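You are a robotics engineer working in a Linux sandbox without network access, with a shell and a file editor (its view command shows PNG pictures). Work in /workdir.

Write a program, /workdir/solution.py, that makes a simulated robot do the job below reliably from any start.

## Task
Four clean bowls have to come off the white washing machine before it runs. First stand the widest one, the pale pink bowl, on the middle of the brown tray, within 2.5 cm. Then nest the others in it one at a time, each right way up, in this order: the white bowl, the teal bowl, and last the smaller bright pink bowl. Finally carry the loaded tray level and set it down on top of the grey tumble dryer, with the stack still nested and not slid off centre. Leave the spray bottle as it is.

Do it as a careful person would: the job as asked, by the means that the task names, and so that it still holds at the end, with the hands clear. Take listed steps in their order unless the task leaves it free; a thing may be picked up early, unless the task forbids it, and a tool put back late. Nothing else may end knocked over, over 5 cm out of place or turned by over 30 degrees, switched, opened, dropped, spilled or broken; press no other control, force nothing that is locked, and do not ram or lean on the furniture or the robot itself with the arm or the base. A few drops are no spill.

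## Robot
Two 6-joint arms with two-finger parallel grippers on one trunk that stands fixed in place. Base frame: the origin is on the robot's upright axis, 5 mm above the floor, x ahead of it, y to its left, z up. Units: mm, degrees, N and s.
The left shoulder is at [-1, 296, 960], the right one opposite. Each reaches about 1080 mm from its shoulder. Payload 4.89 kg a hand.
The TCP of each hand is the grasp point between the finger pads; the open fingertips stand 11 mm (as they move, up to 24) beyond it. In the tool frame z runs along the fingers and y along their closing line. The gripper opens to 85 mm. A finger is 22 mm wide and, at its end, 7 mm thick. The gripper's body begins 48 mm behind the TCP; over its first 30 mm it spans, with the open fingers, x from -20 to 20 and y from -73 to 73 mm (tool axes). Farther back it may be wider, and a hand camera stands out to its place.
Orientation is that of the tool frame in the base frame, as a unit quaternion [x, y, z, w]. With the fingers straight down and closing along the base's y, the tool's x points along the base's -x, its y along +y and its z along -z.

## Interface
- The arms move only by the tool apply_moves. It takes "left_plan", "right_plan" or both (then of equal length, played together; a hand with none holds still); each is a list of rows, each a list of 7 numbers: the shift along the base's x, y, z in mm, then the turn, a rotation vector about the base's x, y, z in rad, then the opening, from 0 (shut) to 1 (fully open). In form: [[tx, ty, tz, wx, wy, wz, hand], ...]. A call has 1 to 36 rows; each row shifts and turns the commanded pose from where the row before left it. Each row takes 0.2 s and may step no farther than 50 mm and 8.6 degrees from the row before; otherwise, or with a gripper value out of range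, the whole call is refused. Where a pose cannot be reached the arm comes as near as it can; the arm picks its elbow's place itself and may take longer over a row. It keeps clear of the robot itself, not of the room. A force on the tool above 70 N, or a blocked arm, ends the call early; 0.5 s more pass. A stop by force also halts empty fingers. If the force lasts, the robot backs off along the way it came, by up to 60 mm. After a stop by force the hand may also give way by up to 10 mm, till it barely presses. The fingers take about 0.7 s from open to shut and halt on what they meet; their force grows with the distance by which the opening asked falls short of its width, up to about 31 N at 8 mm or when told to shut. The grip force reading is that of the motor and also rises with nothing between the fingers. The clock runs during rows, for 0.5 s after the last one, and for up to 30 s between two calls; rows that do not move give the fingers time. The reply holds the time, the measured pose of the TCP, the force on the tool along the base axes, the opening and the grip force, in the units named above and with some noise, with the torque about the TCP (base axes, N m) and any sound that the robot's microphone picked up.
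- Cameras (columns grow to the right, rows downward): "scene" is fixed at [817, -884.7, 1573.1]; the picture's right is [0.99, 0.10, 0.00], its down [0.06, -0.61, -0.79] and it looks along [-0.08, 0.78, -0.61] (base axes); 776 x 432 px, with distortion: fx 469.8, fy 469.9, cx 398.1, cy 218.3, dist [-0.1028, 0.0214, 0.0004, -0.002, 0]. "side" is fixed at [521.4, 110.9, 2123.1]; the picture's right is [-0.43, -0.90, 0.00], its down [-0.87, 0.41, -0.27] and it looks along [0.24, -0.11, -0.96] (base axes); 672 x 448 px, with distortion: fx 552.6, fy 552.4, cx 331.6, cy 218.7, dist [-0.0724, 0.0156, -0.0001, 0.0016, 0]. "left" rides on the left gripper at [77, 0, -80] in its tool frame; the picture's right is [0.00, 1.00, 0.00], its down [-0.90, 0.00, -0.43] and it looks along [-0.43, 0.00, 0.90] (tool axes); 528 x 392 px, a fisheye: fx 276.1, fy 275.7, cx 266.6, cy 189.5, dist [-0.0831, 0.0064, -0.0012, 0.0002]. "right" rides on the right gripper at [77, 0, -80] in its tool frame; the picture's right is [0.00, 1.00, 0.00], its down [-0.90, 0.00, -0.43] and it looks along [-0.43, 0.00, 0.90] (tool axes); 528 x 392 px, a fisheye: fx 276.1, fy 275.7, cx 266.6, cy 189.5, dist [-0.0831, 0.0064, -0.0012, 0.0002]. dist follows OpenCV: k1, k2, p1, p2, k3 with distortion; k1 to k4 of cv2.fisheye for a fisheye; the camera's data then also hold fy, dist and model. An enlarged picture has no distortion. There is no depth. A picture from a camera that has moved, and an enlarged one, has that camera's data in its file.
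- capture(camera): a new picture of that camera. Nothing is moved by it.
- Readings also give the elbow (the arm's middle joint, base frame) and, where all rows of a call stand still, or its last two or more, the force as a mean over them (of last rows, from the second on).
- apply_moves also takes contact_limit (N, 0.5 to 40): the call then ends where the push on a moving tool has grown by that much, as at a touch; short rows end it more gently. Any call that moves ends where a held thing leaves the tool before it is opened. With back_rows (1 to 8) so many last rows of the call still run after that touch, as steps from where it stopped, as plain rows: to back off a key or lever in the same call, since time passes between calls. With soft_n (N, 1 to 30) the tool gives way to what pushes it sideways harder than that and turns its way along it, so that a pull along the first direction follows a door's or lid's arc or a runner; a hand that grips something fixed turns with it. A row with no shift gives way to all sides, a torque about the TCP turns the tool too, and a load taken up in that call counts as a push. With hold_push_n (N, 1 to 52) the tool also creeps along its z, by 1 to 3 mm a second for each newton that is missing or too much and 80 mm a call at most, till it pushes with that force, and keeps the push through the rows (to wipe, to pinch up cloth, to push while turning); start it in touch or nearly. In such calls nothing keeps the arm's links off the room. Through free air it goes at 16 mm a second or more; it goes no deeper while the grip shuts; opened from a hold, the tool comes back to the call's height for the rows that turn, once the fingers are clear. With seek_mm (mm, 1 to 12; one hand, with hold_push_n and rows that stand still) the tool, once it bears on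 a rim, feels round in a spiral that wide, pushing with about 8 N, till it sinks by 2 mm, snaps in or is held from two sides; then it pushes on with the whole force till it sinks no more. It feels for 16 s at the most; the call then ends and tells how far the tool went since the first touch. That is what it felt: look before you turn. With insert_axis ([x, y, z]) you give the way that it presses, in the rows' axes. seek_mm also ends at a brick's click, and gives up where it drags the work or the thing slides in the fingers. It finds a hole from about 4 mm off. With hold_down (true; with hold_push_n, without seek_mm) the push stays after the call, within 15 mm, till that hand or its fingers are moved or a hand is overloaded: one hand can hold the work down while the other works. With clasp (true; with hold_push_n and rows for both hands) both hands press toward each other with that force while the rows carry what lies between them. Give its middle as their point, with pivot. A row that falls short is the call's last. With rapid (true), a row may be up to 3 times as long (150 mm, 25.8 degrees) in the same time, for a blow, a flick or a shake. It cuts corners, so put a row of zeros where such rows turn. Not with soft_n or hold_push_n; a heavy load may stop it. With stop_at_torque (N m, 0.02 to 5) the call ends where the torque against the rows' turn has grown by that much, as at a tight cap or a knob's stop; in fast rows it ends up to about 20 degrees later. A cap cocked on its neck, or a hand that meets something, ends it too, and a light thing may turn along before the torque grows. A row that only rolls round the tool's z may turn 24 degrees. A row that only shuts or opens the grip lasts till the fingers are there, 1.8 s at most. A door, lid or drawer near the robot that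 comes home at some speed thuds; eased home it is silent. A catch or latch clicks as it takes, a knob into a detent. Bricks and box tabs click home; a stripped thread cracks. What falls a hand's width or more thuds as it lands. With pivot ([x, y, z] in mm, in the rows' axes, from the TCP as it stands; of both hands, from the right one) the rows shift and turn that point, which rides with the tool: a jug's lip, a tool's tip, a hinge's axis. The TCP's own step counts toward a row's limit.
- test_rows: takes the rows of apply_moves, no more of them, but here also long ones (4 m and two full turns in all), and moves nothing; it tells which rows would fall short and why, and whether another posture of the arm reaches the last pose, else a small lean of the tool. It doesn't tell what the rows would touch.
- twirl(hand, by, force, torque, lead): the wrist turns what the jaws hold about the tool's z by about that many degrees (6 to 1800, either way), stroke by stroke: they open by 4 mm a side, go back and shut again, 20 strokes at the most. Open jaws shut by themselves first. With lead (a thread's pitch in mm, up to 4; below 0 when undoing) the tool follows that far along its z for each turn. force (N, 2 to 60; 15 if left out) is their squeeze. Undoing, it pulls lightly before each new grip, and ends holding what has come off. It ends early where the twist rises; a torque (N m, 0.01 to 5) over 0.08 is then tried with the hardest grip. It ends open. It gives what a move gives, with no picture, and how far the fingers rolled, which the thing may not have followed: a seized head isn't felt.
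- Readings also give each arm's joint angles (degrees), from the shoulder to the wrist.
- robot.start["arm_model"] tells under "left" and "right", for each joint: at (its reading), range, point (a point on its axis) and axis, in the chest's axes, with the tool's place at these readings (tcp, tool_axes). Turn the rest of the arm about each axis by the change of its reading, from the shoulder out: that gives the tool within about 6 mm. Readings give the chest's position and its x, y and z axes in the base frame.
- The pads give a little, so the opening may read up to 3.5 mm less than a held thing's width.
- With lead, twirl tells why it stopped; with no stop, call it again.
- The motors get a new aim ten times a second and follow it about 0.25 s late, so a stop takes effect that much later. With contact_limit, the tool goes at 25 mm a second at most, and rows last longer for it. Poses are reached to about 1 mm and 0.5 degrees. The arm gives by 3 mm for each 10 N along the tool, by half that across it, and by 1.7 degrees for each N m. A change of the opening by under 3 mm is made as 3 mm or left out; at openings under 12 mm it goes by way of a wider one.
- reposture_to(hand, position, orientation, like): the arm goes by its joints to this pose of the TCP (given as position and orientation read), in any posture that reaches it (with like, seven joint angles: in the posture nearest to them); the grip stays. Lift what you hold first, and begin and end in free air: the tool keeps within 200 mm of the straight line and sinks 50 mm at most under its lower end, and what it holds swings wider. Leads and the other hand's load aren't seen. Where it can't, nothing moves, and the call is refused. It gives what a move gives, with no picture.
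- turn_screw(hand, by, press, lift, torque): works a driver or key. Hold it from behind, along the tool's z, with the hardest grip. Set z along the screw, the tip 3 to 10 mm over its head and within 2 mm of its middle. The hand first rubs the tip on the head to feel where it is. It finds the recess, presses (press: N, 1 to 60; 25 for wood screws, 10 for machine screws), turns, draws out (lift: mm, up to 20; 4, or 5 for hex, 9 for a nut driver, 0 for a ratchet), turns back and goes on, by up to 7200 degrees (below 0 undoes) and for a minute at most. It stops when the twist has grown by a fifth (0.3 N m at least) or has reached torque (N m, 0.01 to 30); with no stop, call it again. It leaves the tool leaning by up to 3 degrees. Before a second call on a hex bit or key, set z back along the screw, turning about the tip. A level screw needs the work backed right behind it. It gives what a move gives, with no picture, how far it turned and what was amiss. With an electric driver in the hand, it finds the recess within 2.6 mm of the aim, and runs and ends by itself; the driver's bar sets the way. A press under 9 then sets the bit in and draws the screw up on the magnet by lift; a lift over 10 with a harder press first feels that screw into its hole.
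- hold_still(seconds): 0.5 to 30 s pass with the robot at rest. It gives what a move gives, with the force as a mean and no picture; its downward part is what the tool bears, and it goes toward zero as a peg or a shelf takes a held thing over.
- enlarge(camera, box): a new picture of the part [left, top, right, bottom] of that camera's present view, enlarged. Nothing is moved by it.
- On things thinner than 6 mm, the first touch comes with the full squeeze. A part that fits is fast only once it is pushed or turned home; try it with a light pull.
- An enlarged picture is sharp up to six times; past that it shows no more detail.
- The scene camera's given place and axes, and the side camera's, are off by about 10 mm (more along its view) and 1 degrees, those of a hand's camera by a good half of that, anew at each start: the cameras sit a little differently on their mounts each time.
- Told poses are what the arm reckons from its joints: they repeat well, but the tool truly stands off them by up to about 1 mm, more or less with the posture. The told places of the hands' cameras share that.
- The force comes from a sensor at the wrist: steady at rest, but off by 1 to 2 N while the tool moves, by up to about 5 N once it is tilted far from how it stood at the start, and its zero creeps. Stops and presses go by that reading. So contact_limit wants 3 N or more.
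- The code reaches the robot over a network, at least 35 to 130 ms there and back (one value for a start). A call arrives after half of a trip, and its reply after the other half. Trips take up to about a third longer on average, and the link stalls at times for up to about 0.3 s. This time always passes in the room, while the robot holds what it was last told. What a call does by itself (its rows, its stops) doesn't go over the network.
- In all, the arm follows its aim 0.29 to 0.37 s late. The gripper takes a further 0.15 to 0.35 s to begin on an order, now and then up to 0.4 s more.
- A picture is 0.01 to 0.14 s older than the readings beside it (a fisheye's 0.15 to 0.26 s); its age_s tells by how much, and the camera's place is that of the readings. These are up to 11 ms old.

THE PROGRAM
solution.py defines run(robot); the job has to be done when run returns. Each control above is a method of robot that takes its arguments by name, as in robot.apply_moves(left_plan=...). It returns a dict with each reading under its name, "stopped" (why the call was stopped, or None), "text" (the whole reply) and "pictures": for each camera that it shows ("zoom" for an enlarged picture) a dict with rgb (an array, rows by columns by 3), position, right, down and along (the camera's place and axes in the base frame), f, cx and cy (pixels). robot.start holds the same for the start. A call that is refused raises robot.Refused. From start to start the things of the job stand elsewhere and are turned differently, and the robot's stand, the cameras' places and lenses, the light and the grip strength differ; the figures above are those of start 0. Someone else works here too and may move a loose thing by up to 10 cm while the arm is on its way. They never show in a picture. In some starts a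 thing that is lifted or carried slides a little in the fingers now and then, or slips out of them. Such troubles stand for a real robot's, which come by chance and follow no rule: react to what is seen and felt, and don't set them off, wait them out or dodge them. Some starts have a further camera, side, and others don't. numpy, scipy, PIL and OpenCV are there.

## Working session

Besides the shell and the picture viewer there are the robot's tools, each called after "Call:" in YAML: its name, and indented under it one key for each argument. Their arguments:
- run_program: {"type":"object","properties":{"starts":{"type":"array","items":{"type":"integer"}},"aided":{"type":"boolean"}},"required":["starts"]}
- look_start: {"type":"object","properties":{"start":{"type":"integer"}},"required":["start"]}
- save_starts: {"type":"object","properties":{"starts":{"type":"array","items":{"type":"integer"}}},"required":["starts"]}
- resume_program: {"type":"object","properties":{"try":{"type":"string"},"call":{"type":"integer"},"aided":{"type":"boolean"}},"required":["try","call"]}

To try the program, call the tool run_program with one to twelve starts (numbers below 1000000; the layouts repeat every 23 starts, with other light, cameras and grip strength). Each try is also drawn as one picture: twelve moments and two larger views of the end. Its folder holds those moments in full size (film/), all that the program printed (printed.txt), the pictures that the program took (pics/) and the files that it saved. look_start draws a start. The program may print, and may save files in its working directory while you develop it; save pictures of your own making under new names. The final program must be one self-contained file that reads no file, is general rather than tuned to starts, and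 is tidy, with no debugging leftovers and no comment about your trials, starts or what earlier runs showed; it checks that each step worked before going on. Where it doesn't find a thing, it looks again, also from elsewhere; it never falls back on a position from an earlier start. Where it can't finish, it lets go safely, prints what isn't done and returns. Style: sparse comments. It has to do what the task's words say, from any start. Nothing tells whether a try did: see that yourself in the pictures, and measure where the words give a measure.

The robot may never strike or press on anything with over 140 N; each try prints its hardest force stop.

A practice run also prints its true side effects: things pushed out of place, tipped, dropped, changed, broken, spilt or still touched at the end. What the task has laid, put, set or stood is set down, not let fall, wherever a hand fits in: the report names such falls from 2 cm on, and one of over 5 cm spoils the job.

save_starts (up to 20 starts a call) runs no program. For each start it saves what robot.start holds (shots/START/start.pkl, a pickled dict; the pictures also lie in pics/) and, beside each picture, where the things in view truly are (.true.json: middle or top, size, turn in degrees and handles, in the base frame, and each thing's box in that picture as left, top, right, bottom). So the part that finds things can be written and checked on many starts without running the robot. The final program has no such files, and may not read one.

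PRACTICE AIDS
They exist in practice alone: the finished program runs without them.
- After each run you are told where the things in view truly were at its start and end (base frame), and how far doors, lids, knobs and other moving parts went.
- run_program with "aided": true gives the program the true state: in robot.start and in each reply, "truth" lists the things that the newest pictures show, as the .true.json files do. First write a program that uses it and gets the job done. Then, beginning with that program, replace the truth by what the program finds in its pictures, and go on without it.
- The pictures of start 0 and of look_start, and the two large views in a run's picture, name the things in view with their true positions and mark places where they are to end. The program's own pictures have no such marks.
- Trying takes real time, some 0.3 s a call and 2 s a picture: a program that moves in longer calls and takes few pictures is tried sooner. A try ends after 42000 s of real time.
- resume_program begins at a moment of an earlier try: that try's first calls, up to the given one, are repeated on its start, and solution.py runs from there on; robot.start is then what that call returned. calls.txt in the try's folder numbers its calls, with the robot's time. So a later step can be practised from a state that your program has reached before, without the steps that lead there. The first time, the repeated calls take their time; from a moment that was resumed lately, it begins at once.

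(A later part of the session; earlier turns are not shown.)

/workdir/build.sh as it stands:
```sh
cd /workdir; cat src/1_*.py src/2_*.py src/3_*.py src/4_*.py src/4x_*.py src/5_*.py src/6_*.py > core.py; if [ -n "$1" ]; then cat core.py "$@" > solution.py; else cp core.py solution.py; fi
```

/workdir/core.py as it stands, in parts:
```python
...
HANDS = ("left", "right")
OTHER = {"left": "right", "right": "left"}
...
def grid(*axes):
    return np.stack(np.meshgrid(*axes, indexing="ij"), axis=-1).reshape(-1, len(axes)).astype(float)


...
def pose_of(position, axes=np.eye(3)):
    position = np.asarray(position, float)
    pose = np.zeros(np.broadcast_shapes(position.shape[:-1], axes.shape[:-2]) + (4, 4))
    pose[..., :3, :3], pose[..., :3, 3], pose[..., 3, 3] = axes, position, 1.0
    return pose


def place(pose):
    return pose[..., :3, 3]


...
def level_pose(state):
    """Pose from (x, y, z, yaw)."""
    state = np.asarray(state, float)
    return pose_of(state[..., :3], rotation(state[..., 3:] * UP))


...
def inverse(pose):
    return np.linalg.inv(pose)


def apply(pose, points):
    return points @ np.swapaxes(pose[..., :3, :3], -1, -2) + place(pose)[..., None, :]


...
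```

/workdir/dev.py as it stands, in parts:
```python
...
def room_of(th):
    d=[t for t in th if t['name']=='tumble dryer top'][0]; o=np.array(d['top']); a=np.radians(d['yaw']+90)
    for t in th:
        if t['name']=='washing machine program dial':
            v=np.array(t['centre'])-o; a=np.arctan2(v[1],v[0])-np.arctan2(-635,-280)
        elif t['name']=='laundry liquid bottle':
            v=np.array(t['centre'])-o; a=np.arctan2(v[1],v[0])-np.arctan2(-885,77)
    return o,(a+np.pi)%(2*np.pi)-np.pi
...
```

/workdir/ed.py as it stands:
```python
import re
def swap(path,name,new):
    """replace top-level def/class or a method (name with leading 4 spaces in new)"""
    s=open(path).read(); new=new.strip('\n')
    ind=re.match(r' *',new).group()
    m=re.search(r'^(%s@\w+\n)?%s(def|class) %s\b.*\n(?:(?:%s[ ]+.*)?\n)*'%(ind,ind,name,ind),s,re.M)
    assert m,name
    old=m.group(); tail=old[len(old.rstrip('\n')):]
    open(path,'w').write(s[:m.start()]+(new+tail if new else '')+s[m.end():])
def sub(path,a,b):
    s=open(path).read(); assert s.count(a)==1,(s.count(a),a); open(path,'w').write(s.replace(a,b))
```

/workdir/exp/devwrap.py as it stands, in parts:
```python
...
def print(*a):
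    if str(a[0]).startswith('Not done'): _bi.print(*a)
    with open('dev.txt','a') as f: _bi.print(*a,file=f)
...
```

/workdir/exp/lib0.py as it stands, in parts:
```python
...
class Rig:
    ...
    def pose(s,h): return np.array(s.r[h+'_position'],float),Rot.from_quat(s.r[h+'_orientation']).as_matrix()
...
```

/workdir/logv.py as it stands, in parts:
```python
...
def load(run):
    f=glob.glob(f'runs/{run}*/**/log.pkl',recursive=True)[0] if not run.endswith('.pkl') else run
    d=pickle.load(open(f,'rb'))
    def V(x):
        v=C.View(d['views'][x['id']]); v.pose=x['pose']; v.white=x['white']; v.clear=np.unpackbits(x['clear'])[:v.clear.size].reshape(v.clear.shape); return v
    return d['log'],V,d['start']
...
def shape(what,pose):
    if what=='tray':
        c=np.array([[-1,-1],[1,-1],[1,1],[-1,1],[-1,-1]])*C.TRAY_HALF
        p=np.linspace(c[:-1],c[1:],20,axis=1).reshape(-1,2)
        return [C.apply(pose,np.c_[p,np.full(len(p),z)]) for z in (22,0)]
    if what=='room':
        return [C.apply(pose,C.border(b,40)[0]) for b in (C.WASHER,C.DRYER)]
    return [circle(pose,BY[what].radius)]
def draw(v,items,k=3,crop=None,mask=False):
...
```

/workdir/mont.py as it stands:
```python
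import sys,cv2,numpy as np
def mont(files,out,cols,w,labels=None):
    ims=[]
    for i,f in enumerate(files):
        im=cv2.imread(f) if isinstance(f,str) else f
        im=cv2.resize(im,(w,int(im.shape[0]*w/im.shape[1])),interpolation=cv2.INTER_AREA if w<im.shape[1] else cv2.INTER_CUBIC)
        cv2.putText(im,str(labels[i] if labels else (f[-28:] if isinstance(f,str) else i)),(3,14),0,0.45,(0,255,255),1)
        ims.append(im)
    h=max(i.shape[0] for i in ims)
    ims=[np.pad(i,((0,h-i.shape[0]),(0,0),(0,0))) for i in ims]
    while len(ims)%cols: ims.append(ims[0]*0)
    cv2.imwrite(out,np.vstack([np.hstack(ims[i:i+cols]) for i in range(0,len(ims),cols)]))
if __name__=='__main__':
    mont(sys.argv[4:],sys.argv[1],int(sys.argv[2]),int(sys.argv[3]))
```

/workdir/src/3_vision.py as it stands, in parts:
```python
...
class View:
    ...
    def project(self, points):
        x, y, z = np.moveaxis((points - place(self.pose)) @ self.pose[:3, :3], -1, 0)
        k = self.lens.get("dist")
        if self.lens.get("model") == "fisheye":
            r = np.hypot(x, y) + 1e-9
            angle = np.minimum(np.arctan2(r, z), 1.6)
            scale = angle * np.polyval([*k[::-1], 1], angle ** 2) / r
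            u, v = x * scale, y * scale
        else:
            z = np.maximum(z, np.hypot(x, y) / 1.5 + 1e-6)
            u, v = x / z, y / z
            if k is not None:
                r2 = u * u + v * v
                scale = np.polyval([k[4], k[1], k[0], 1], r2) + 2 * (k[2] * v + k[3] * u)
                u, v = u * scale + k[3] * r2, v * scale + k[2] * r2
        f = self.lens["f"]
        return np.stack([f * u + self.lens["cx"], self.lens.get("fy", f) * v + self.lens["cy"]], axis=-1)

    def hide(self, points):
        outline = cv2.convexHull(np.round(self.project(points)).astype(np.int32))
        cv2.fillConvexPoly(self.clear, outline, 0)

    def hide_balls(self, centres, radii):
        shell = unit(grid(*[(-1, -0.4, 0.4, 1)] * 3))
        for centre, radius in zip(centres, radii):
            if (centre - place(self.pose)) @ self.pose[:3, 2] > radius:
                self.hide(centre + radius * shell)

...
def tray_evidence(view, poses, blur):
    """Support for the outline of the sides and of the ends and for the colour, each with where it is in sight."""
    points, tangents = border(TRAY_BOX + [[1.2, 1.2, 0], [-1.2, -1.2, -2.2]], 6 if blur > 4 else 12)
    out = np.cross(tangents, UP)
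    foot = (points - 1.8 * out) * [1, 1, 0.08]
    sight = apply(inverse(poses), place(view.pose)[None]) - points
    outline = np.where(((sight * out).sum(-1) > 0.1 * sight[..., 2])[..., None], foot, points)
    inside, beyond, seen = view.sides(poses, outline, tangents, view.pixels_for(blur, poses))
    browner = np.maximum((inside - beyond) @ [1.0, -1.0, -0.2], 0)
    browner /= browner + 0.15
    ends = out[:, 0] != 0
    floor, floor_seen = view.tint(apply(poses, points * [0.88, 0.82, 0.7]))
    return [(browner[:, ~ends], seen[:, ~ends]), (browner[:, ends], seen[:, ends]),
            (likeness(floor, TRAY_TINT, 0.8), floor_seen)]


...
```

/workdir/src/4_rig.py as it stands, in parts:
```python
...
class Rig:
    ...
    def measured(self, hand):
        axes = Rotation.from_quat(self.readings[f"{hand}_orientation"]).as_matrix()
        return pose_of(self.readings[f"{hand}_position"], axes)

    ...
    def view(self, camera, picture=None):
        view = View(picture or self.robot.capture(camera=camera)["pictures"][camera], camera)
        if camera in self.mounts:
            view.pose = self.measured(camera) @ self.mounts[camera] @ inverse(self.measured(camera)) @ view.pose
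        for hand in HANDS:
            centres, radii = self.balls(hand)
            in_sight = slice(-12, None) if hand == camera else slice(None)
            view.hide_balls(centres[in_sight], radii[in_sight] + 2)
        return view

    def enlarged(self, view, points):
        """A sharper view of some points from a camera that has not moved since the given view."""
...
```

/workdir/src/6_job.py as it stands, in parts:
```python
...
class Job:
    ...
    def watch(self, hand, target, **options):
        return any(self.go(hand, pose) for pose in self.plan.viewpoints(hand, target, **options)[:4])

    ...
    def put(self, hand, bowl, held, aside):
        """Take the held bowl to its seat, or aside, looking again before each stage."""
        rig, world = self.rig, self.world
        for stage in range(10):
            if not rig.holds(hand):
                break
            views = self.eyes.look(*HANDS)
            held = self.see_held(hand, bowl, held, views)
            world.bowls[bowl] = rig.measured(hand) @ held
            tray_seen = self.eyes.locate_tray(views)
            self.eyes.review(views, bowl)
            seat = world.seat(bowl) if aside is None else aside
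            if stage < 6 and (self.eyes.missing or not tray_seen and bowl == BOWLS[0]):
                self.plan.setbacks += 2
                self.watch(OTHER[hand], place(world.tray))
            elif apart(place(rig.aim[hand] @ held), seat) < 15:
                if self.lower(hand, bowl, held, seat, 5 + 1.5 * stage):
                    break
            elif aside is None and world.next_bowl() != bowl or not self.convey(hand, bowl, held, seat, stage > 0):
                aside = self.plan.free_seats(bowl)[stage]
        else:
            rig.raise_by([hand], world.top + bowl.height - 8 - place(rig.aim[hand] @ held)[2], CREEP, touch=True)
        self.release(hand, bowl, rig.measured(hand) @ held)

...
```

```bash
cd /workdir && python - <<'EOF'
import json,glob,numpy as np,core as C,dev,os
np.set_printoptions(precision=0,suppress=True,linewidth=170)
for s in sorted(map(int,os.listdir('shots')),key=lambda s:(s%23,s)):
    if s%23 not in (0,1,5,6,15,18,19): continue
    st,th=dev.load(s); o,a=dev.room_of(th); room=C.level_pose([*o,a])
    print(s%23,s,'robot',C.place(C.inverse(room))[:2],int(a/C.DEG),np.array(st['left_position']),np.array(st['right_position']))
EOF
grep white runs/018_start106/dev.txt | grep -v NO | head -20 | cut -c1-150; python logv.py 018_start106 4 400 "what=='white bowl' and n<90 and np.abs(err).max()<20"
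```

```text
0 0 robot [-942. -490.] -4 [ 469.   68. 1142.] [ 587. -415. 1169.]
0 23 robot [-942. -490.] -5 [ 384.   53. 1195.] [ 480. -290. 1128.]
1 1 robot [-895. -378.] 1 [ 542.  142. 1121.] [ 469. -308. 1153.]
1 24 robot [-894. -377.] 1 [ 382.   66. 1218.] [ 569. -297. 1133.]
5 5 robot [-928. -477.] -38 [ 387.  -27. 1210.] [ 420. -633. 1152.]
5 28 robot [-928. -477.] -38 [ 383.  -62. 1221.] [ 519. -573. 1215.]
5 51 robot [-930. -473.] 52 [ 313.  465. 1168.] [ 388.    1. 1200.]
5 74 robot [-927. -478.] -38 [ 474.  -19. 1165.] [ 371. -483. 1156.]
6 6 robot [ -502. -1047.] -48 [ 452.  142. 1214.] [ 410. -237. 1138.]
6 29 robot [ -502. -1047.] -48 [ 532.  176. 1174.] [ 431. -196. 1187.]
6 52 robot [ -502. -1047.] -48 [ 573.  162. 1147.] [ 427. -206. 1124.]
6 75 robot [ -502. -1047.] -48 [ 594.  246. 1135.] [ 423. -215. 1145.]
15 15 robot [-913. -416.] -47 [ 388.  -12. 1228.] [ 174. -814. 1135.]
15 38 robot [-912. -420.] 42 [ 449.  573. 1163.] [ 387.   22. 1211.]
15 61 robot [-912. -420.] 42 [ 464.  590. 1199.] [ 381.   71. 1116.]
15 84 robot [-913. -416.] 42 [ 438.  463. 1124.] [ 473.   27. 1178.]
15 130 robot [-914. -415.] -47 [ 383.  -64. 1192.] [ 174. -814. 1216.]
15 153 robot [-913. -416.] -47 [ 384.  -58. 1199.] [ 159. -799. 1168.]
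15 176 robot [-912. -420.] 42 [ 400.  563. 1139.] [ 381.   73. 1150.]
15 199 robot [-914. -415.] -47 [ 474.  -15. 1153.] [ 173. -814. 1230.]
18 18 robot [-864. -667.] 4 [ 453.  330. 1190.] [ 450. -148. 1198.]
18 41 robot [-912. -469.] 4 [ 543.  137. 1123.] [ 583. -301. 1182.]
18 64 robot [-912. -469.] 4 [ 454.  137. 1212.] [ 577. -241. 1125.]
18 87 robot [-912. -469.] 4 [ 448.  155. 1217.] [ 496. -261. 1134.]
18 133 robot [-913. -467.] 4 [ 448.  156. 1201.] [ 631. -402. 1146.]
18 156 robot [-864. -667.] 4 [ 607.  434. 1172.] [ 448. -154. 1218.]
18 179 robot [-863. -669.] 4 [ 573.  321. 1161.] [ 464. -100. 1204.]
18 202 robot [-912. -469.] 4 [ 544.  134. 1129.] [ 498. -257. 1166.]
19 19 robot [-901. -472.] 48 [ 318.  461. 1177.] [ 473.   24. 1138.]
19 42 robot [-901. -472.] 48 [ 333.  515. 1191.] [ 387.   27. 1190.]
19 65 robot [-901. -472.] 48 [ 374.  518. 1176.] [ 473.   33. 1170.]
[18] survey white bowl [1038 -208  901] err [ 3.4 -2.4 -3.3] tilt 0/0.7 q 0.64 0.68 0.63 0.95 seen 0.77 ok
[19] survey white bowl [1038 -206  903] err [ 3.5  0.2 -1.4] tilt 0/0.3 q 0.67 0.69 0.59 0.90 seen 1.00 ok
[19]   fused survey white bowl err [ 2.5 -0.3 -1.4] tilt 0/0.3
[25] pick/review white bowl [ 958 -112  904] err [-75.1  92.6  -0.2] tilt 0/6.1 q 0.45 0.44 0.32 0.95 seen 0.57 ok
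[26]   fused pick/review white bowl err [-75.1  92.6  -0.2] tilt 0/6.1
[77] put/review white bowl [1051 -211  900] err [16.1 -4.9 -4.4] tilt 0/1.1 q 0.35 0.62 0.51 0.49 seen 1.00 ok
[77]   fused put/review white bowl err [16.1 -4.9 -4.4] tilt 0/1.1
[95] == approach white bowl right lean 18 sway -0
[99] pick white bowl [1036 -205  901] err [ 0.9  1.5 -3.1] tilt 0/1.3 q 0.50 0.49 0.48 0.72 seen 0.70 ok
[99] pick white bowl [1036 -205  901] err [ 0.6  1.7 -3.1] tilt 0/1.1 q 0.49 0.48 0.50 0.73 seen 0.70 ok
[99]   fused pick white bowl err [ 0.6  1.7 -3.1] tilt 0/1.1
[104] seek white bowl [1036 -205  903] err [ 1.2  0.7 -1.5] tilt 0/0.3 q 0.63 0.45 0.63 0.84 seen 0.46 ok
[104] seek white bowl [1038 -206  902] err [ 2.8  0.8 -2.2] tilt 0/1.8 q 0.53 0.57 0.49 0.74 seen 0.91 ok
[104]   fused seek white bowl err [ 2.6  0.6 -2. ] tilt 0/1.7
[106] == approach white bowl right lean 18 sway -0
[110] pick white bowl [1037 -206  903] err [ 2.4  0.3 -1.5] tilt 0/0.9 q 0.50 0.52 0.41 0.75 seen 0.80 ok
[110]   fused pick white bowl err [ 2.4  0.3 -1.5] tilt 0/0.9
[115] put/see_held white bowl [1036 -206  941] err [-0.3 -0.8  1.1] tilt 1/0.8 q 0.60 0.63 0.68 0.77 seen 0.64 ok
[115]   fused put/see_held white bowl err [-0.3 -0.8  1.1] tilt 1/0.8
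[120] put/see_held white bowl [831 -47 934] err [ 1.4 -3.5 -1.3] tilt 1/1.8 q 0.52 0.68 0.57 0.89 seen 0.48 ok
```

View /workdir/tmp/v.png

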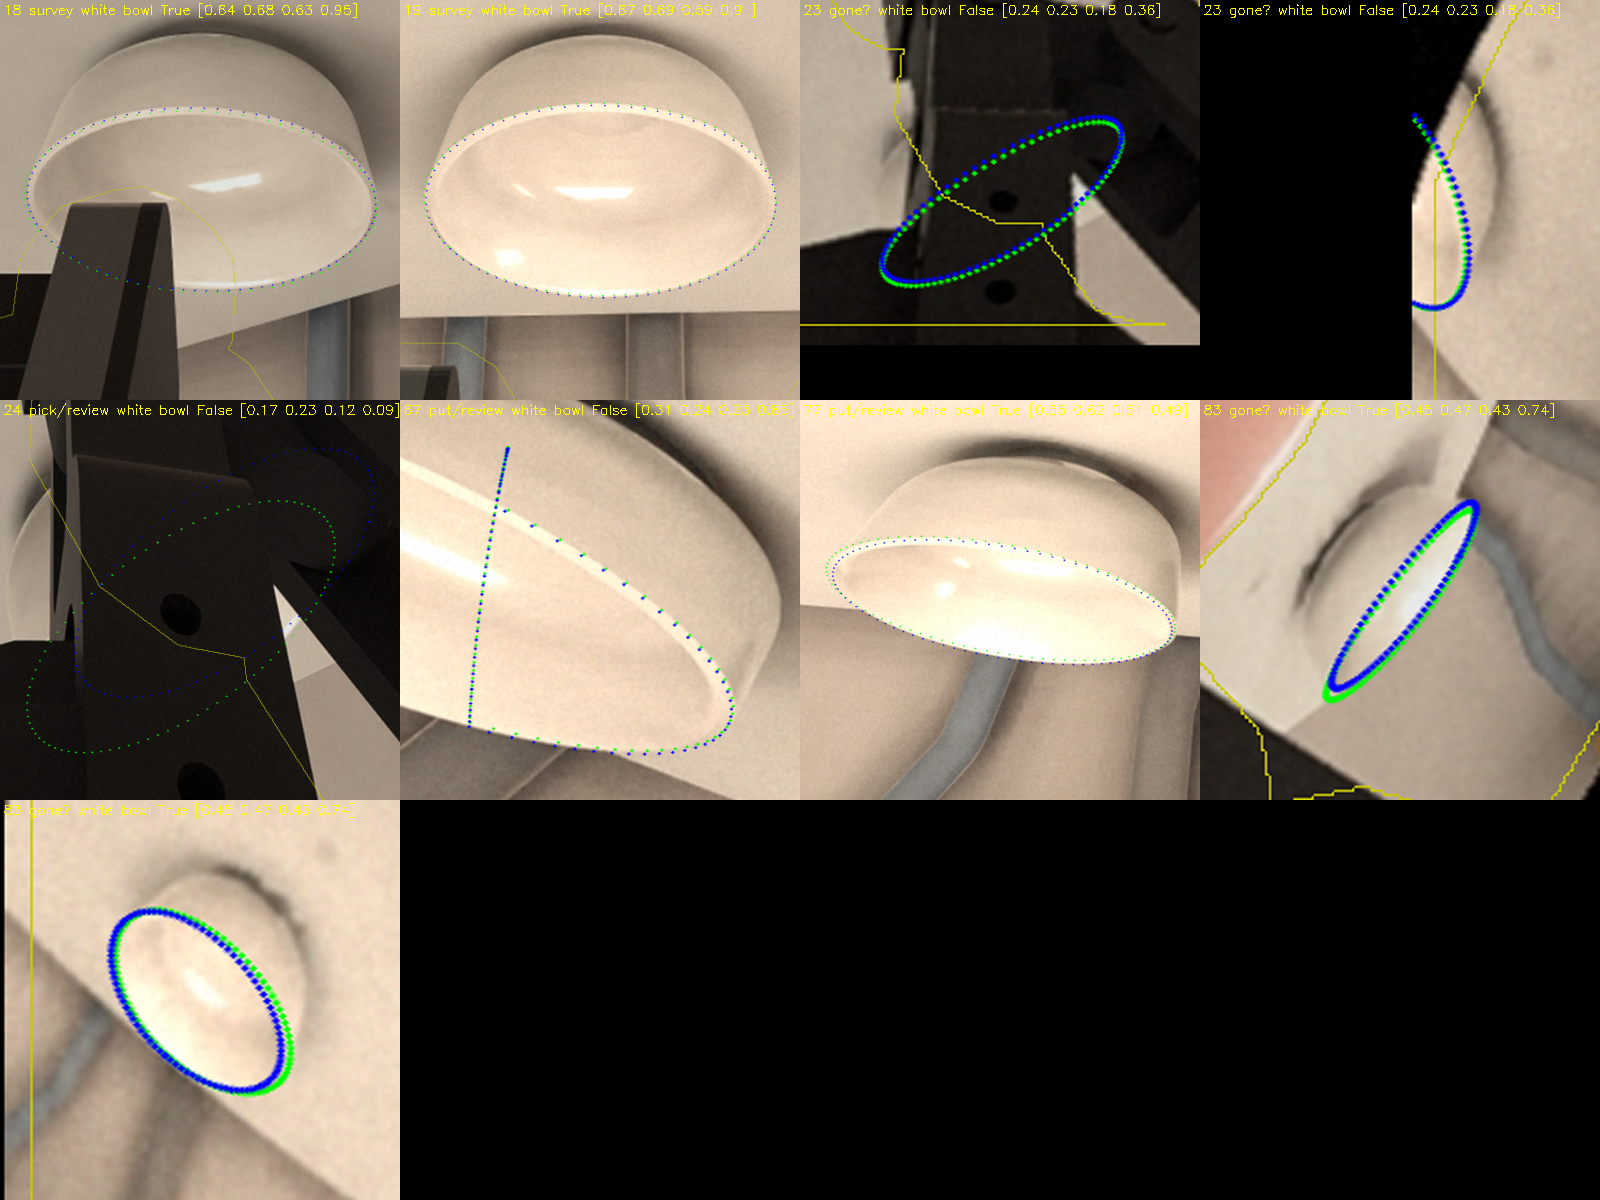

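```bash
cd /workdir && python - <<'EOF'
import logv,core as C,numpy as np
from mont import mont
log,V,_=logv.load('018_start106')
ims=[]
for n,w in ((23,'white bowl'),(25,'white bowl'),(34,'white bowl')):
    e=[e for e in log if e['n']==n and e['what']==w][0]
    for k in e['views']:
        v=V(k); v.lens=dict(v.lens); v.lens['rgb']=(255*(v.lens['rgb']/255)**0.6).astype(np.uint8)
        ims.append(logv.draw(v,[(p,(255,0,0)) for p in logv.shape(w,e['pose'])],1,None,True))
mont(ims,'tmp/v.png',3,560,['']*9)
EOF
cat tmp/sim.py tmp/simrun.sh
```

```text
"""offline kinematic test of planner + job logic with true-state vision. usage: sim.py first last"""
import sys,time; sys.path.insert(0,'.')
from dev import load,room_of
import core as C
from core import *
np.set_printoptions(precision=0,suppress=True,linewidth=170)
class Robot:
    class Refused(Exception): pass
    def __init__(s,seed):
        s.rng=np.random.default_rng(seed); st,th=load(seed%23); o,a=room_of(th); s.start=st
        w=s.w=World(level_pose([*o,a]))
        for b,t in zip(BOWLS,[t for t in th if 'bowl' in t['name']]): w.bowls[b]=shift(*t['centre'][:2],o[2]+b.height)
        t=[t for t in th if 'tray' in t['name']][0]; w.tray=level_pose([*t['centre'][:2],o[2],t['yaw']*DEG])
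        c=s.rng.uniform((-30,80),(150,230)); w.clutter=c+grid((-40,-20,0,20,40),(-40,-20,0,20,40))
        s.T={h:pose_of(st[h+'_position'],Rotation.from_quat(st[h+'_orientation']).as_matrix()) for h in HANDS}
        s.arms={h:Arm(h,st) for h in HANDS}
        s.width=dict.fromkeys(HANDS,85.); s.held={}; s.n=0; s.rows=0; s.ev=[]; s.worst=[99,99,99]
        s.victim=[None,'tray','tray','tray',*BOWLS][s.rng.integers(8) if seed<10000 else 1] if seed>=23 else None
        s.when=s.rng.integers(3,50 if s.victim=='tray' else 6)
    def disturb(s):
        w=s.w; v=s.victim
        for _ in range(300):
            d=shift(*(s.rng.uniform(50,100)*heading(s.rng.uniform(0,7))))
            if v=='tray':
                T=d@w.tray@turn(0,0,s.rng.uniform(-25,25)*DEG); w2=copy(w); w2.move_tray(T)
                if edge_margin(T,w.room,WASHER)>-10 and all(w.off_tray(place(p)[None])<0 or w2.off_tray(place(p)[None])>b.radius for b,p in w.bowls.items()):
                    w.move_tray(T); break
            else:
                P=d@w.bowls[v]; p=place(P)
                if w.inset(p[None])>v.radius*.7 and w.off_tray(p[None])>v.radius and all(b==v or apart(p,place(q))>b.radius+v.radius+3 for b,q in w.bowls.items()):
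                    w.bowls[v]=P; break
        s.victim=None; s.ev.append('moved '+getattr(v,'name',v)[:6])
    def apply_moves(s,left_plan=None,right_plan=None,**k):
        s.n+=1; w=s.w
        if s.victim and s.n>=s.when and not s.held and 'contact_limit' not in k and all(place(T)[2]>w.top+150 or apart(place(T),place(w.tray if s.victim=='tray' else w.bowls[s.victim]))>250 for T in s.T.values()): s.disturb()
        plans={h:p for h,p in zip(HANDS,(left_plan,right_plan)) if p}
        n=len(next(iter(plans.values()))); assert n<=36; s.rows+=n
        for i in range(n):
            for h,p in plans.items():
                r=np.array(p[i]); assert length(r[:3])<=50 and length(r[3:6])<=8.6*DEG
                s.T[h]=pose_of(place(s.T[h])+r[:3],rotation(r[3:6])@s.T[h][:3,:3])
                tip=place(s.T[h]@shift(0,0,TIP-6))
                if r[6]==0 and h not in s.held and s.width[h]>0:
                    s.width[h]=0
                    for b,P in sorted(w.bowls.items(),key=lambda x:-place(x[1])[2]):
                        l=apply(inverse(P),tip[None])[0]
                        if abs(length(l[:2])-b.radius+4)<7 and -20<l[2]<0:
                            g=inverse(P)@s.T[h]; out=unit(l*[1,1,0]); ex=np.arcsin(abs(g[2,1]))-b.flare
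                            s.held[h]=(b,inverse(g)@pose_of(l)@turn(*(ex*np.cross(UP,out)))@pose_of(-l)); s.width[h]=5; break
                    else:
                        if abs(w.off_tray(tip[None]))<8: s.held[h]=('tray',inverse(s.T[h])@w.tray); s.width[h]=3
                elif r[6]>0:
                    s.width[h]=85*r[6]
                    if h in s.held:
                        b,_=s.held.pop(h)
                        if b!='tray':
                            p=place(w.bowls[b]).copy(); seat=w.seat(b)
                            z=seat[2] if apart(p,seat)<20 else w.top+b.height
                            if p[2]-z>15: s.ev.append('DROP')
                            w.bowls[b]=pose_of([*p[:2],z],righted(w.bowls[b])[:3,:3])
                if h in s.held:
                    b,g=s.held[h]
                    if b=='tray':
                        M=s.T[h]@g@inverse(w.tray); w.bowls={b:M@P if w.off_tray(place(P)[None])<0 else P for b,P in w.bowls.items()}; w.tray=M@w.tray
                    else: w.bowls[b]=s.T[h]@g
            if i%2==0 or i==n-1:
                q={h:s.arms[h].solve(s.T[h]) for h in HANDS}; B={h:s.arms[h].balls(q[h],s.width[h]) for h in HANDS}
                g=[balls_gap(*B.values()),min(w.gap(B[h],ignore=BOWLS,tops=False) for h in plans),min(Arm.slack(q[h]) for h in plans)/DEG]
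                s.worst=np.minimum(s.worst,g)
        r={'stopped':None}
        for h in HANDS: r.update({h+'_position':place(s.T[h]),h+'_orientation':Rotation.from_matrix(s.T[h][:3,:3]).as_quat(),h+'_width':s.width[h],h+'_wrist_force':[0,0,0]})
        return r
def setup(seed):
    r=Robot(seed); j=Job(r); w=j.world; e=j.eyes
    def gb(): w.room=r.w.room.copy(); return []
    def survey():
        w.room=r.w.room.copy(); w.clutter=r.w.clutter
        j.watch("left", w.spot(DRYER, 0.45, 0.2), distance=480); j.watch("right", w.spot(WASHER, 0.5, 0.4), distance=450); j.watch("left", w.spot(WASHER, 0.5, 0.6), distance=450)
        w.tray=r.w.tray; w.bowls=dict(r.w.bowls); e.missing.clear()
    j.survey=survey; e.look=lambda *h:[]; w.note_clutter=lambda *a:None
    def lt(v): w.move_tray(r.w.tray); return True
    def lb(b,v,*a): w.move_bowl(b,r.w.bowls[b]); e.missing.discard(b); return True
    def rv(v,held=None): w.bowls.update({b:p for b,p in r.w.bowls.items() if b!=held})
    e.locate_tray,e.locate_bowl,e.review=lt,lb,rv
    e.measure_bowl=lambda b,*a,**k: r.w.bowls[b]
    def hook(o,name,f):
        old=getattr(o,name)
        def new(*a,**k):
            x=old(*a,**k); m=f(x,*a)
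            if m: r.ev.append(m)
            if len(r.ev)>25: raise RuntimeError('loop')
            return x
        setattr(o,name,new)
    hook(j,'go',lambda x,*a: not x and 'go'); hook(j,'watch',lambda x,*a: not x and 'WATCH'); hook(j.plan,'bowl_way',lambda x,*a: x is None and 'NOWAY')
    hook(j,'pick',lambda x,*a: x is None and 'repick'); hook(j,'choose_move',lambda x,*a: x[2] is not None and 'ASIDE'); hook(j,'take_tray',lambda x,g,_: (not x and 'retake') or (len(g)==1 and 'DRAG'))
    def desc(g): return '%.0f/%.0f'%(np.arcsin(abs(g[2,1]))/DEG,np.arcsin(abs(g[2,0]))/DEG)+('' if abs(place(g@shift(0,0,TIP))[1])<5 else '@%.0f'%place(g@shift(0,0,TIP))[1])
    hook(j,'set_tray_down',lambda x,g:' '.join(desc(v) for v in g.values()))
    return r,j
def one(seed):
    C.RNG=np.random.default_rng(0); r,j=setup(seed); t=time.time(); res='ok'
    try: j.work()
    except (Unfinished,RuntimeError) as x: res='FAIL '+str(x)
    print(seed,res,'L%d'%(seed%23),'n',r.n,'rows',r.rows,'worst',r.worst,'margin %.0f'%edge_margin(r.w.tray,r.w.room,DRYER),','.join(r.ev),'%.0fs'%(time.time()-t),flush=True)
if __name__=='__main__':
    for s in (range(int(sys.argv[2]),int(sys.argv[3])) if sys.argv[1]=='r' else map(int,sys.argv[1:])): one(s)
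cd /workdir; export OMP_NUM_THREADS=1 OPENBLAS_NUM_THREADS=1; m=$((($1+$2)/2))
python tmp/sim.py r $1 $m > tmp/s1.txt 2>&1 & python tmp/sim.py r $m $2 > tmp/s2.txt 2>&1; wait; cat tmp/s1.txt tmp/s2.txt > tmp/s.txt
grep -c " ok " tmp/s.txt; grep -E "FAIL|NOWAY|ASIDE|DROP|WATCH|DRAG|Error|worst \[ ?-" tmp/s.txt | cut -c1-200
```

View /workdir/tmp/v.png

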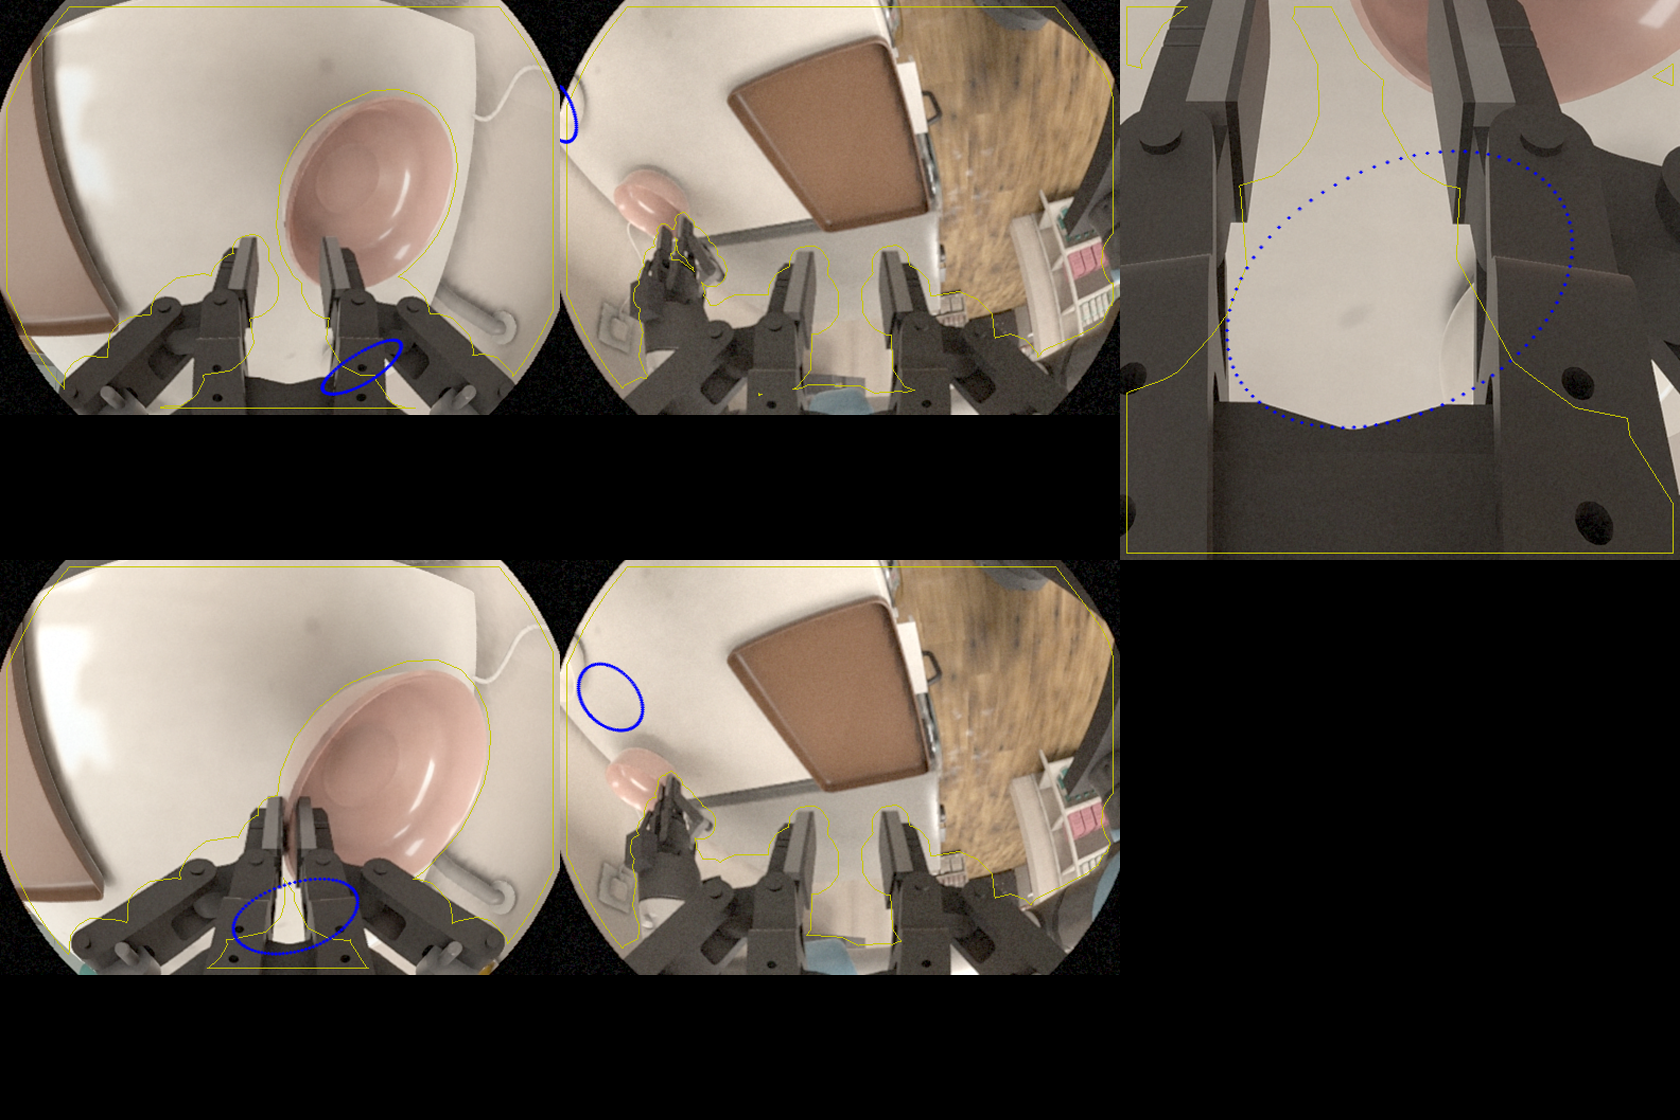

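```bash
cd /workdir && python - <<'EOF'
from ed import *
sub('src/3_vision.py','z = np.maximum(z, np.hypot(x, y) / 1.5 + 1e-6)','z = np.maximum(z, np.hypot(x, y) / (20 if k is None else 1.5) + 1e-6)')
sub('src/3_vision.py','[1.0, -1.0, -0.2]','[1.0, -1.0, -0.35]')
sub('src/4_rig.py','''            view.hide_balls(centres[in_sight], radii[in_sight] + 2)
''','''            view.hide_balls(centres[in_sight], radii[in_sight] + 2)
        if camera in HANDS:
            view.hide(apply(self.measured(camera), KNUCKLES))
''')
sub('src/2_arm.py','TRUNK = ','KNUCKLES = grid((-18, 20), (-42, 42), (-60, -24))\nTRUNK = ')
sub('src/6_job.py','''                self.plan.setbacks += 2
                self.watch(OTHER[hand], place(world.tray))
''','''                self.plan.setbacks += 2
                self.watch(OTHER[hand], place(next((world.bowls[lost] for lost in self.eyes.missing), world.tray)))
''')
EOF
sh build.sh; python - <<'EOF'
import logv,core as C,numpy as np
from mont import mont
log,V,_=logv.load('018_start106')
ims=[]
cam=C.pose_of([77,0,-80],np.column_stack([[0,1,0],[-.9,0,-.43],[-.43,0,.9]]))
for n,w in ((23,'white bowl'),(25,'white bowl'),(34,'white bowl')):
    e=[e for e in log if e['n']==n and e['what']==w][0]
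    for k in e['views'][:1]:
        v=V(k); v.lens=dict(v.lens); v.lens['rgb']=(255*(v.lens['rgb']/255)**0.6).astype(np.uint8)
        v.hide(C.apply(v.pose@C.inverse(cam),C.KNUCKLES))
        ims.append(logv.draw(v,[],1,None,True))
e=[e for e in log if e['n']==67][0]; ims.append(logv.draw(V(e['views'][0]),[(p,(255,0,0)) for p in logv.shape(w,e['pose'])],1,None,True))
mont(ims,'tmp/v.png',4,420,['']*9)
EOF
```

```text
(no output)
```

View /workdir/tmp/v.png

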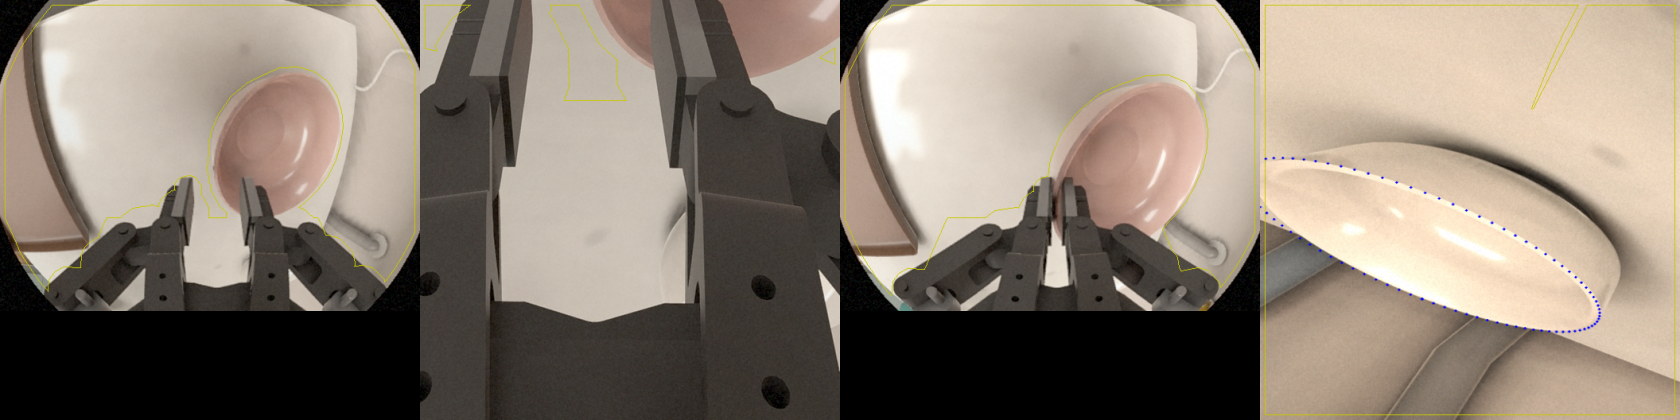

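Call:
save_starts:
  starts: [230,231,232,233,234,237,238,239,240,241,242,243,244,246,247,249,250,251,252,236]

```text
shots/230: start.pkl, pics/000_scene.true.json, pics/000_right.true.json, pics/000_left.true.json, pics/000_side.true.json
shots/231: start.pkl, pics/000_scene.true.json, pics/000_right.true.json, pics/000_left.true.json, pics/000_side.true.json
shots/232: start.pkl, pics/000_scene.true.json, pics/000_right.true.json, pics/000_left.true.json, pics/000_side.true.json
shots/233: start.pkl, pics/000_scene.true.json, pics/000_right.true.json, pics/000_left.true.json, pics/000_side.true.json
shots/234: start.pkl, pics/000_scene.true.json, pics/000_right.true.json, pics/000_left.true.json, pics/000_side.true.json
shots/237: start.pkl, pics/000_scene.true.json, pics/000_right.true.json, pics/000_left.true.json, pics/000_side.true.json
shots/238: start.pkl, pics/000_scene.true.json, pics/000_right.true.json, pics/000_left.true.json, pics/000_side.true.json
shots/239: start.pkl, pics/000_scene.true.json, pics/000_right.true.json, pics/000_left.true.json, pics/000_side.true.json
shots/240: start.pkl, pics/000_scene.true.json, pics/000_right.true.json, pics/000_left.true.json, pics/000_side.true.json
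shots/241: start.pkl, pics/000_scene.true.json, pics/000_right.true.json, pics/000_left.true.json, pics/000_side.true.json
shots/242: start.pkl, pics/000_scene.true.json, pics/000_right.true.json, pics/000_left.true.json, pics/000_side.true.json
shots/243: start.pkl, pics/000_scene.true.json, pics/000_right.true.json, pics/000_left.true.json, pics/000_side.true.json
shots/244: start.pkl, pics/000_scene.true.json, pics/000_right.true.json, pics/000_left.true.json, pics/000_side.true.json
shots/246: start.pkl, pics/000_scene.true.json, pics/000_right.true.json, pics/000_left.true.json, pics/000_side.true.json
shots/247: start.pkl, pics/000_scene.true.json, pics/000_right.true.json, pics/000_left.true.json, pics/000_side.true.json
shots/249: start.pkl, pics/000_scene.true.json, pics/000_right.true.json, pics/000_left.true.json, pics/000_side.true.json
shots/250: start.pkl, pics/000_scene.true.json, pics/000_right.true.json, pics/000_left.true.json, pics/000_side.true.json
shots/251: start.pkl, pics/000_scene.true.json, pics/000_right.true.json, pics/000_left.true.json, pics/000_side.true.json
shots/252: start.pkl, pics/000_scene.true.json, pics/000_right.true.json, pics/000_left.true.json, pics/000_side.true.json
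shots/236: start.pkl, pics/000_scene.true.json, pics/000_right.true.json, pics/000_left.true.json, pics/000_side.true.json
```

Call:
save_starts:
  starts: [253,254,255,256,257,260,261,262,263,264,265,266,267,269,270,272,273,274,275,258]

```text
shots/253: start.pkl, pics/000_scene.true.json, pics/000_right.true.json, pics/000_left.true.json, pics/000_side.true.json
shots/254: start.pkl, pics/000_scene.true.json, pics/000_right.true.json, pics/000_left.true.json, pics/000_side.true.json
shots/255: start.pkl, pics/000_scene.true.json, pics/000_right.true.json, pics/000_left.true.json, pics/000_side.true.json
shots/256: start.pkl, pics/000_scene.true.json, pics/000_right.true.json, pics/000_left.true.json, pics/000_side.true.json
shots/257: start.pkl, pics/000_scene.true.json, pics/000_right.true.json, pics/000_left.true.json, pics/000_side.true.json
shots/260: start.pkl, pics/000_scene.true.json, pics/000_right.true.json, pics/000_left.true.json, pics/000_side.true.json
shots/261: start.pkl, pics/000_scene.true.json, pics/000_right.true.json, pics/000_left.true.json, pics/000_side.true.json
shots/262: start.pkl, pics/000_scene.true.json, pics/000_right.true.json, pics/000_left.true.json, pics/000_side.true.json
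shots/263: start.pkl, pics/000_scene.true.json, pics/000_right.true.json, pics/000_left.true.json, pics/000_side.true.json
shots/264: start.pkl, pics/000_scene.true.json, pics/000_right.true.json, pics/000_left.true.json, pics/000_side.true.json
shots/265: start.pkl, pics/000_scene.true.json, pics/000_right.true.json, pics/000_left.true.json, pics/000_side.true.json
shots/266: start.pkl, pics/000_scene.true.json, pics/000_right.true.json, pics/000_left.true.json, pics/000_side.true.json
shots/267: start.pkl, pics/000_scene.true.json, pics/000_right.true.json, pics/000_left.true.json, pics/000_side.true.json
shots/269: start.pkl, pics/000_scene.true.json, pics/000_right.true.json, pics/000_left.true.json, pics/000_side.true.json
shots/270: start.pkl, pics/000_scene.true.json, pics/000_right.true.json, pics/000_left.true.json, pics/000_side.true.json
shots/272: start.pkl, pics/000_scene.true.json, pics/000_right.true.json, pics/000_left.true.json, pics/000_side.true.json
shots/273: start.pkl, pics/000_scene.true.json, pics/000_right.true.json, pics/000_left.true.json, pics/000_side.true.json
shots/274: start.pkl, pics/000_scene.true.json, pics/000_right.true.json, pics/000_left.true.json, pics/000_side.true.json
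shots/275: start.pkl, pics/000_scene.true.json, pics/000_right.true.json, pics/000_left.true.json, pics/000_side.true.json
shots/258: start.pkl, pics/000_scene.true.json, pics/000_right.true.json, pics/000_left.true.json, pics/000_side.true.json
```

Call:
save_starts:
  starts: [276,277,278,279,280,283,284,285,286,287,288,289,290,292,293,295,296,297,298,281]

```text
shots/276: start.pkl, pics/000_scene.true.json, pics/000_right.true.json, pics/000_left.true.json, pics/000_side.true.json
shots/277: start.pkl, pics/000_scene.true.json, pics/000_right.true.json, pics/000_left.true.json, pics/000_side.true.json
shots/278: start.pkl, pics/000_scene.true.json, pics/000_right.true.json, pics/000_left.true.json, pics/000_side.true.json
shots/279: start.pkl, pics/000_scene.true.json, pics/000_right.true.json, pics/000_left.true.json, pics/000_side.true.json
shots/280: start.pkl, pics/000_scene.true.json, pics/000_right.true.json, pics/000_left.true.json, pics/000_side.true.json
shots/283: start.pkl, pics/000_scene.true.json, pics/000_right.true.json, pics/000_left.true.json, pics/000_side.true.json
shots/284: start.pkl, pics/000_scene.true.json, pics/000_right.true.json, pics/000_left.true.json, pics/000_side.true.json
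shots/285: start.pkl, pics/000_scene.true.json, pics/000_right.true.json, pics/000_left.true.json, pics/000_side.true.json
shots/286: start.pkl, pics/000_scene.true.json, pics/000_right.true.json, pics/000_left.true.json, pics/000_side.true.json
shots/287: start.pkl, pics/000_scene.true.json, pics/000_right.true.json, pics/000_left.true.json, pics/000_side.true.json
shots/288: start.pkl, pics/000_scene.true.json, pics/000_right.true.json, pics/000_left.true.json, pics/000_side.true.json
shots/289: start.pkl, pics/000_scene.true.json, pics/000_right.true.json, pics/000_left.true.json, pics/000_side.true.json
shots/290: start.pkl, pics/000_scene.true.json, pics/000_right.true.json, pics/000_left.true.json, pics/000_side.true.json
shots/292: start.pkl, pics/000_scene.true.json, pics/000_right.true.json, pics/000_left.true.json, pics/000_side.true.json
shots/293: start.pkl, pics/000_scene.true.json, pics/000_right.true.json, pics/000_left.true.json, pics/000_side.true.json
shots/295: start.pkl, pics/000_scene.true.json, pics/000_right.true.json, pics/000_left.true.json, pics/000_side.true.json
shots/296: start.pkl, pics/000_scene.true.json, pics/000_right.true.json, pics/000_left.true.json, pics/000_side.true.json
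shots/297: start.pkl, pics/000_scene.true.json, pics/000_right.true.json, pics/000_left.true.json, pics/000_side.true.json
shots/298: start.pkl, pics/000_scene.true.json, pics/000_right.true.json, pics/000_left.true.json, pics/000_side.true.json
shots/281: start.pkl, pics/000_scene.true.json, pics/000_right.true.json, pics/000_left.true.json, pics/000_side.true.json
```

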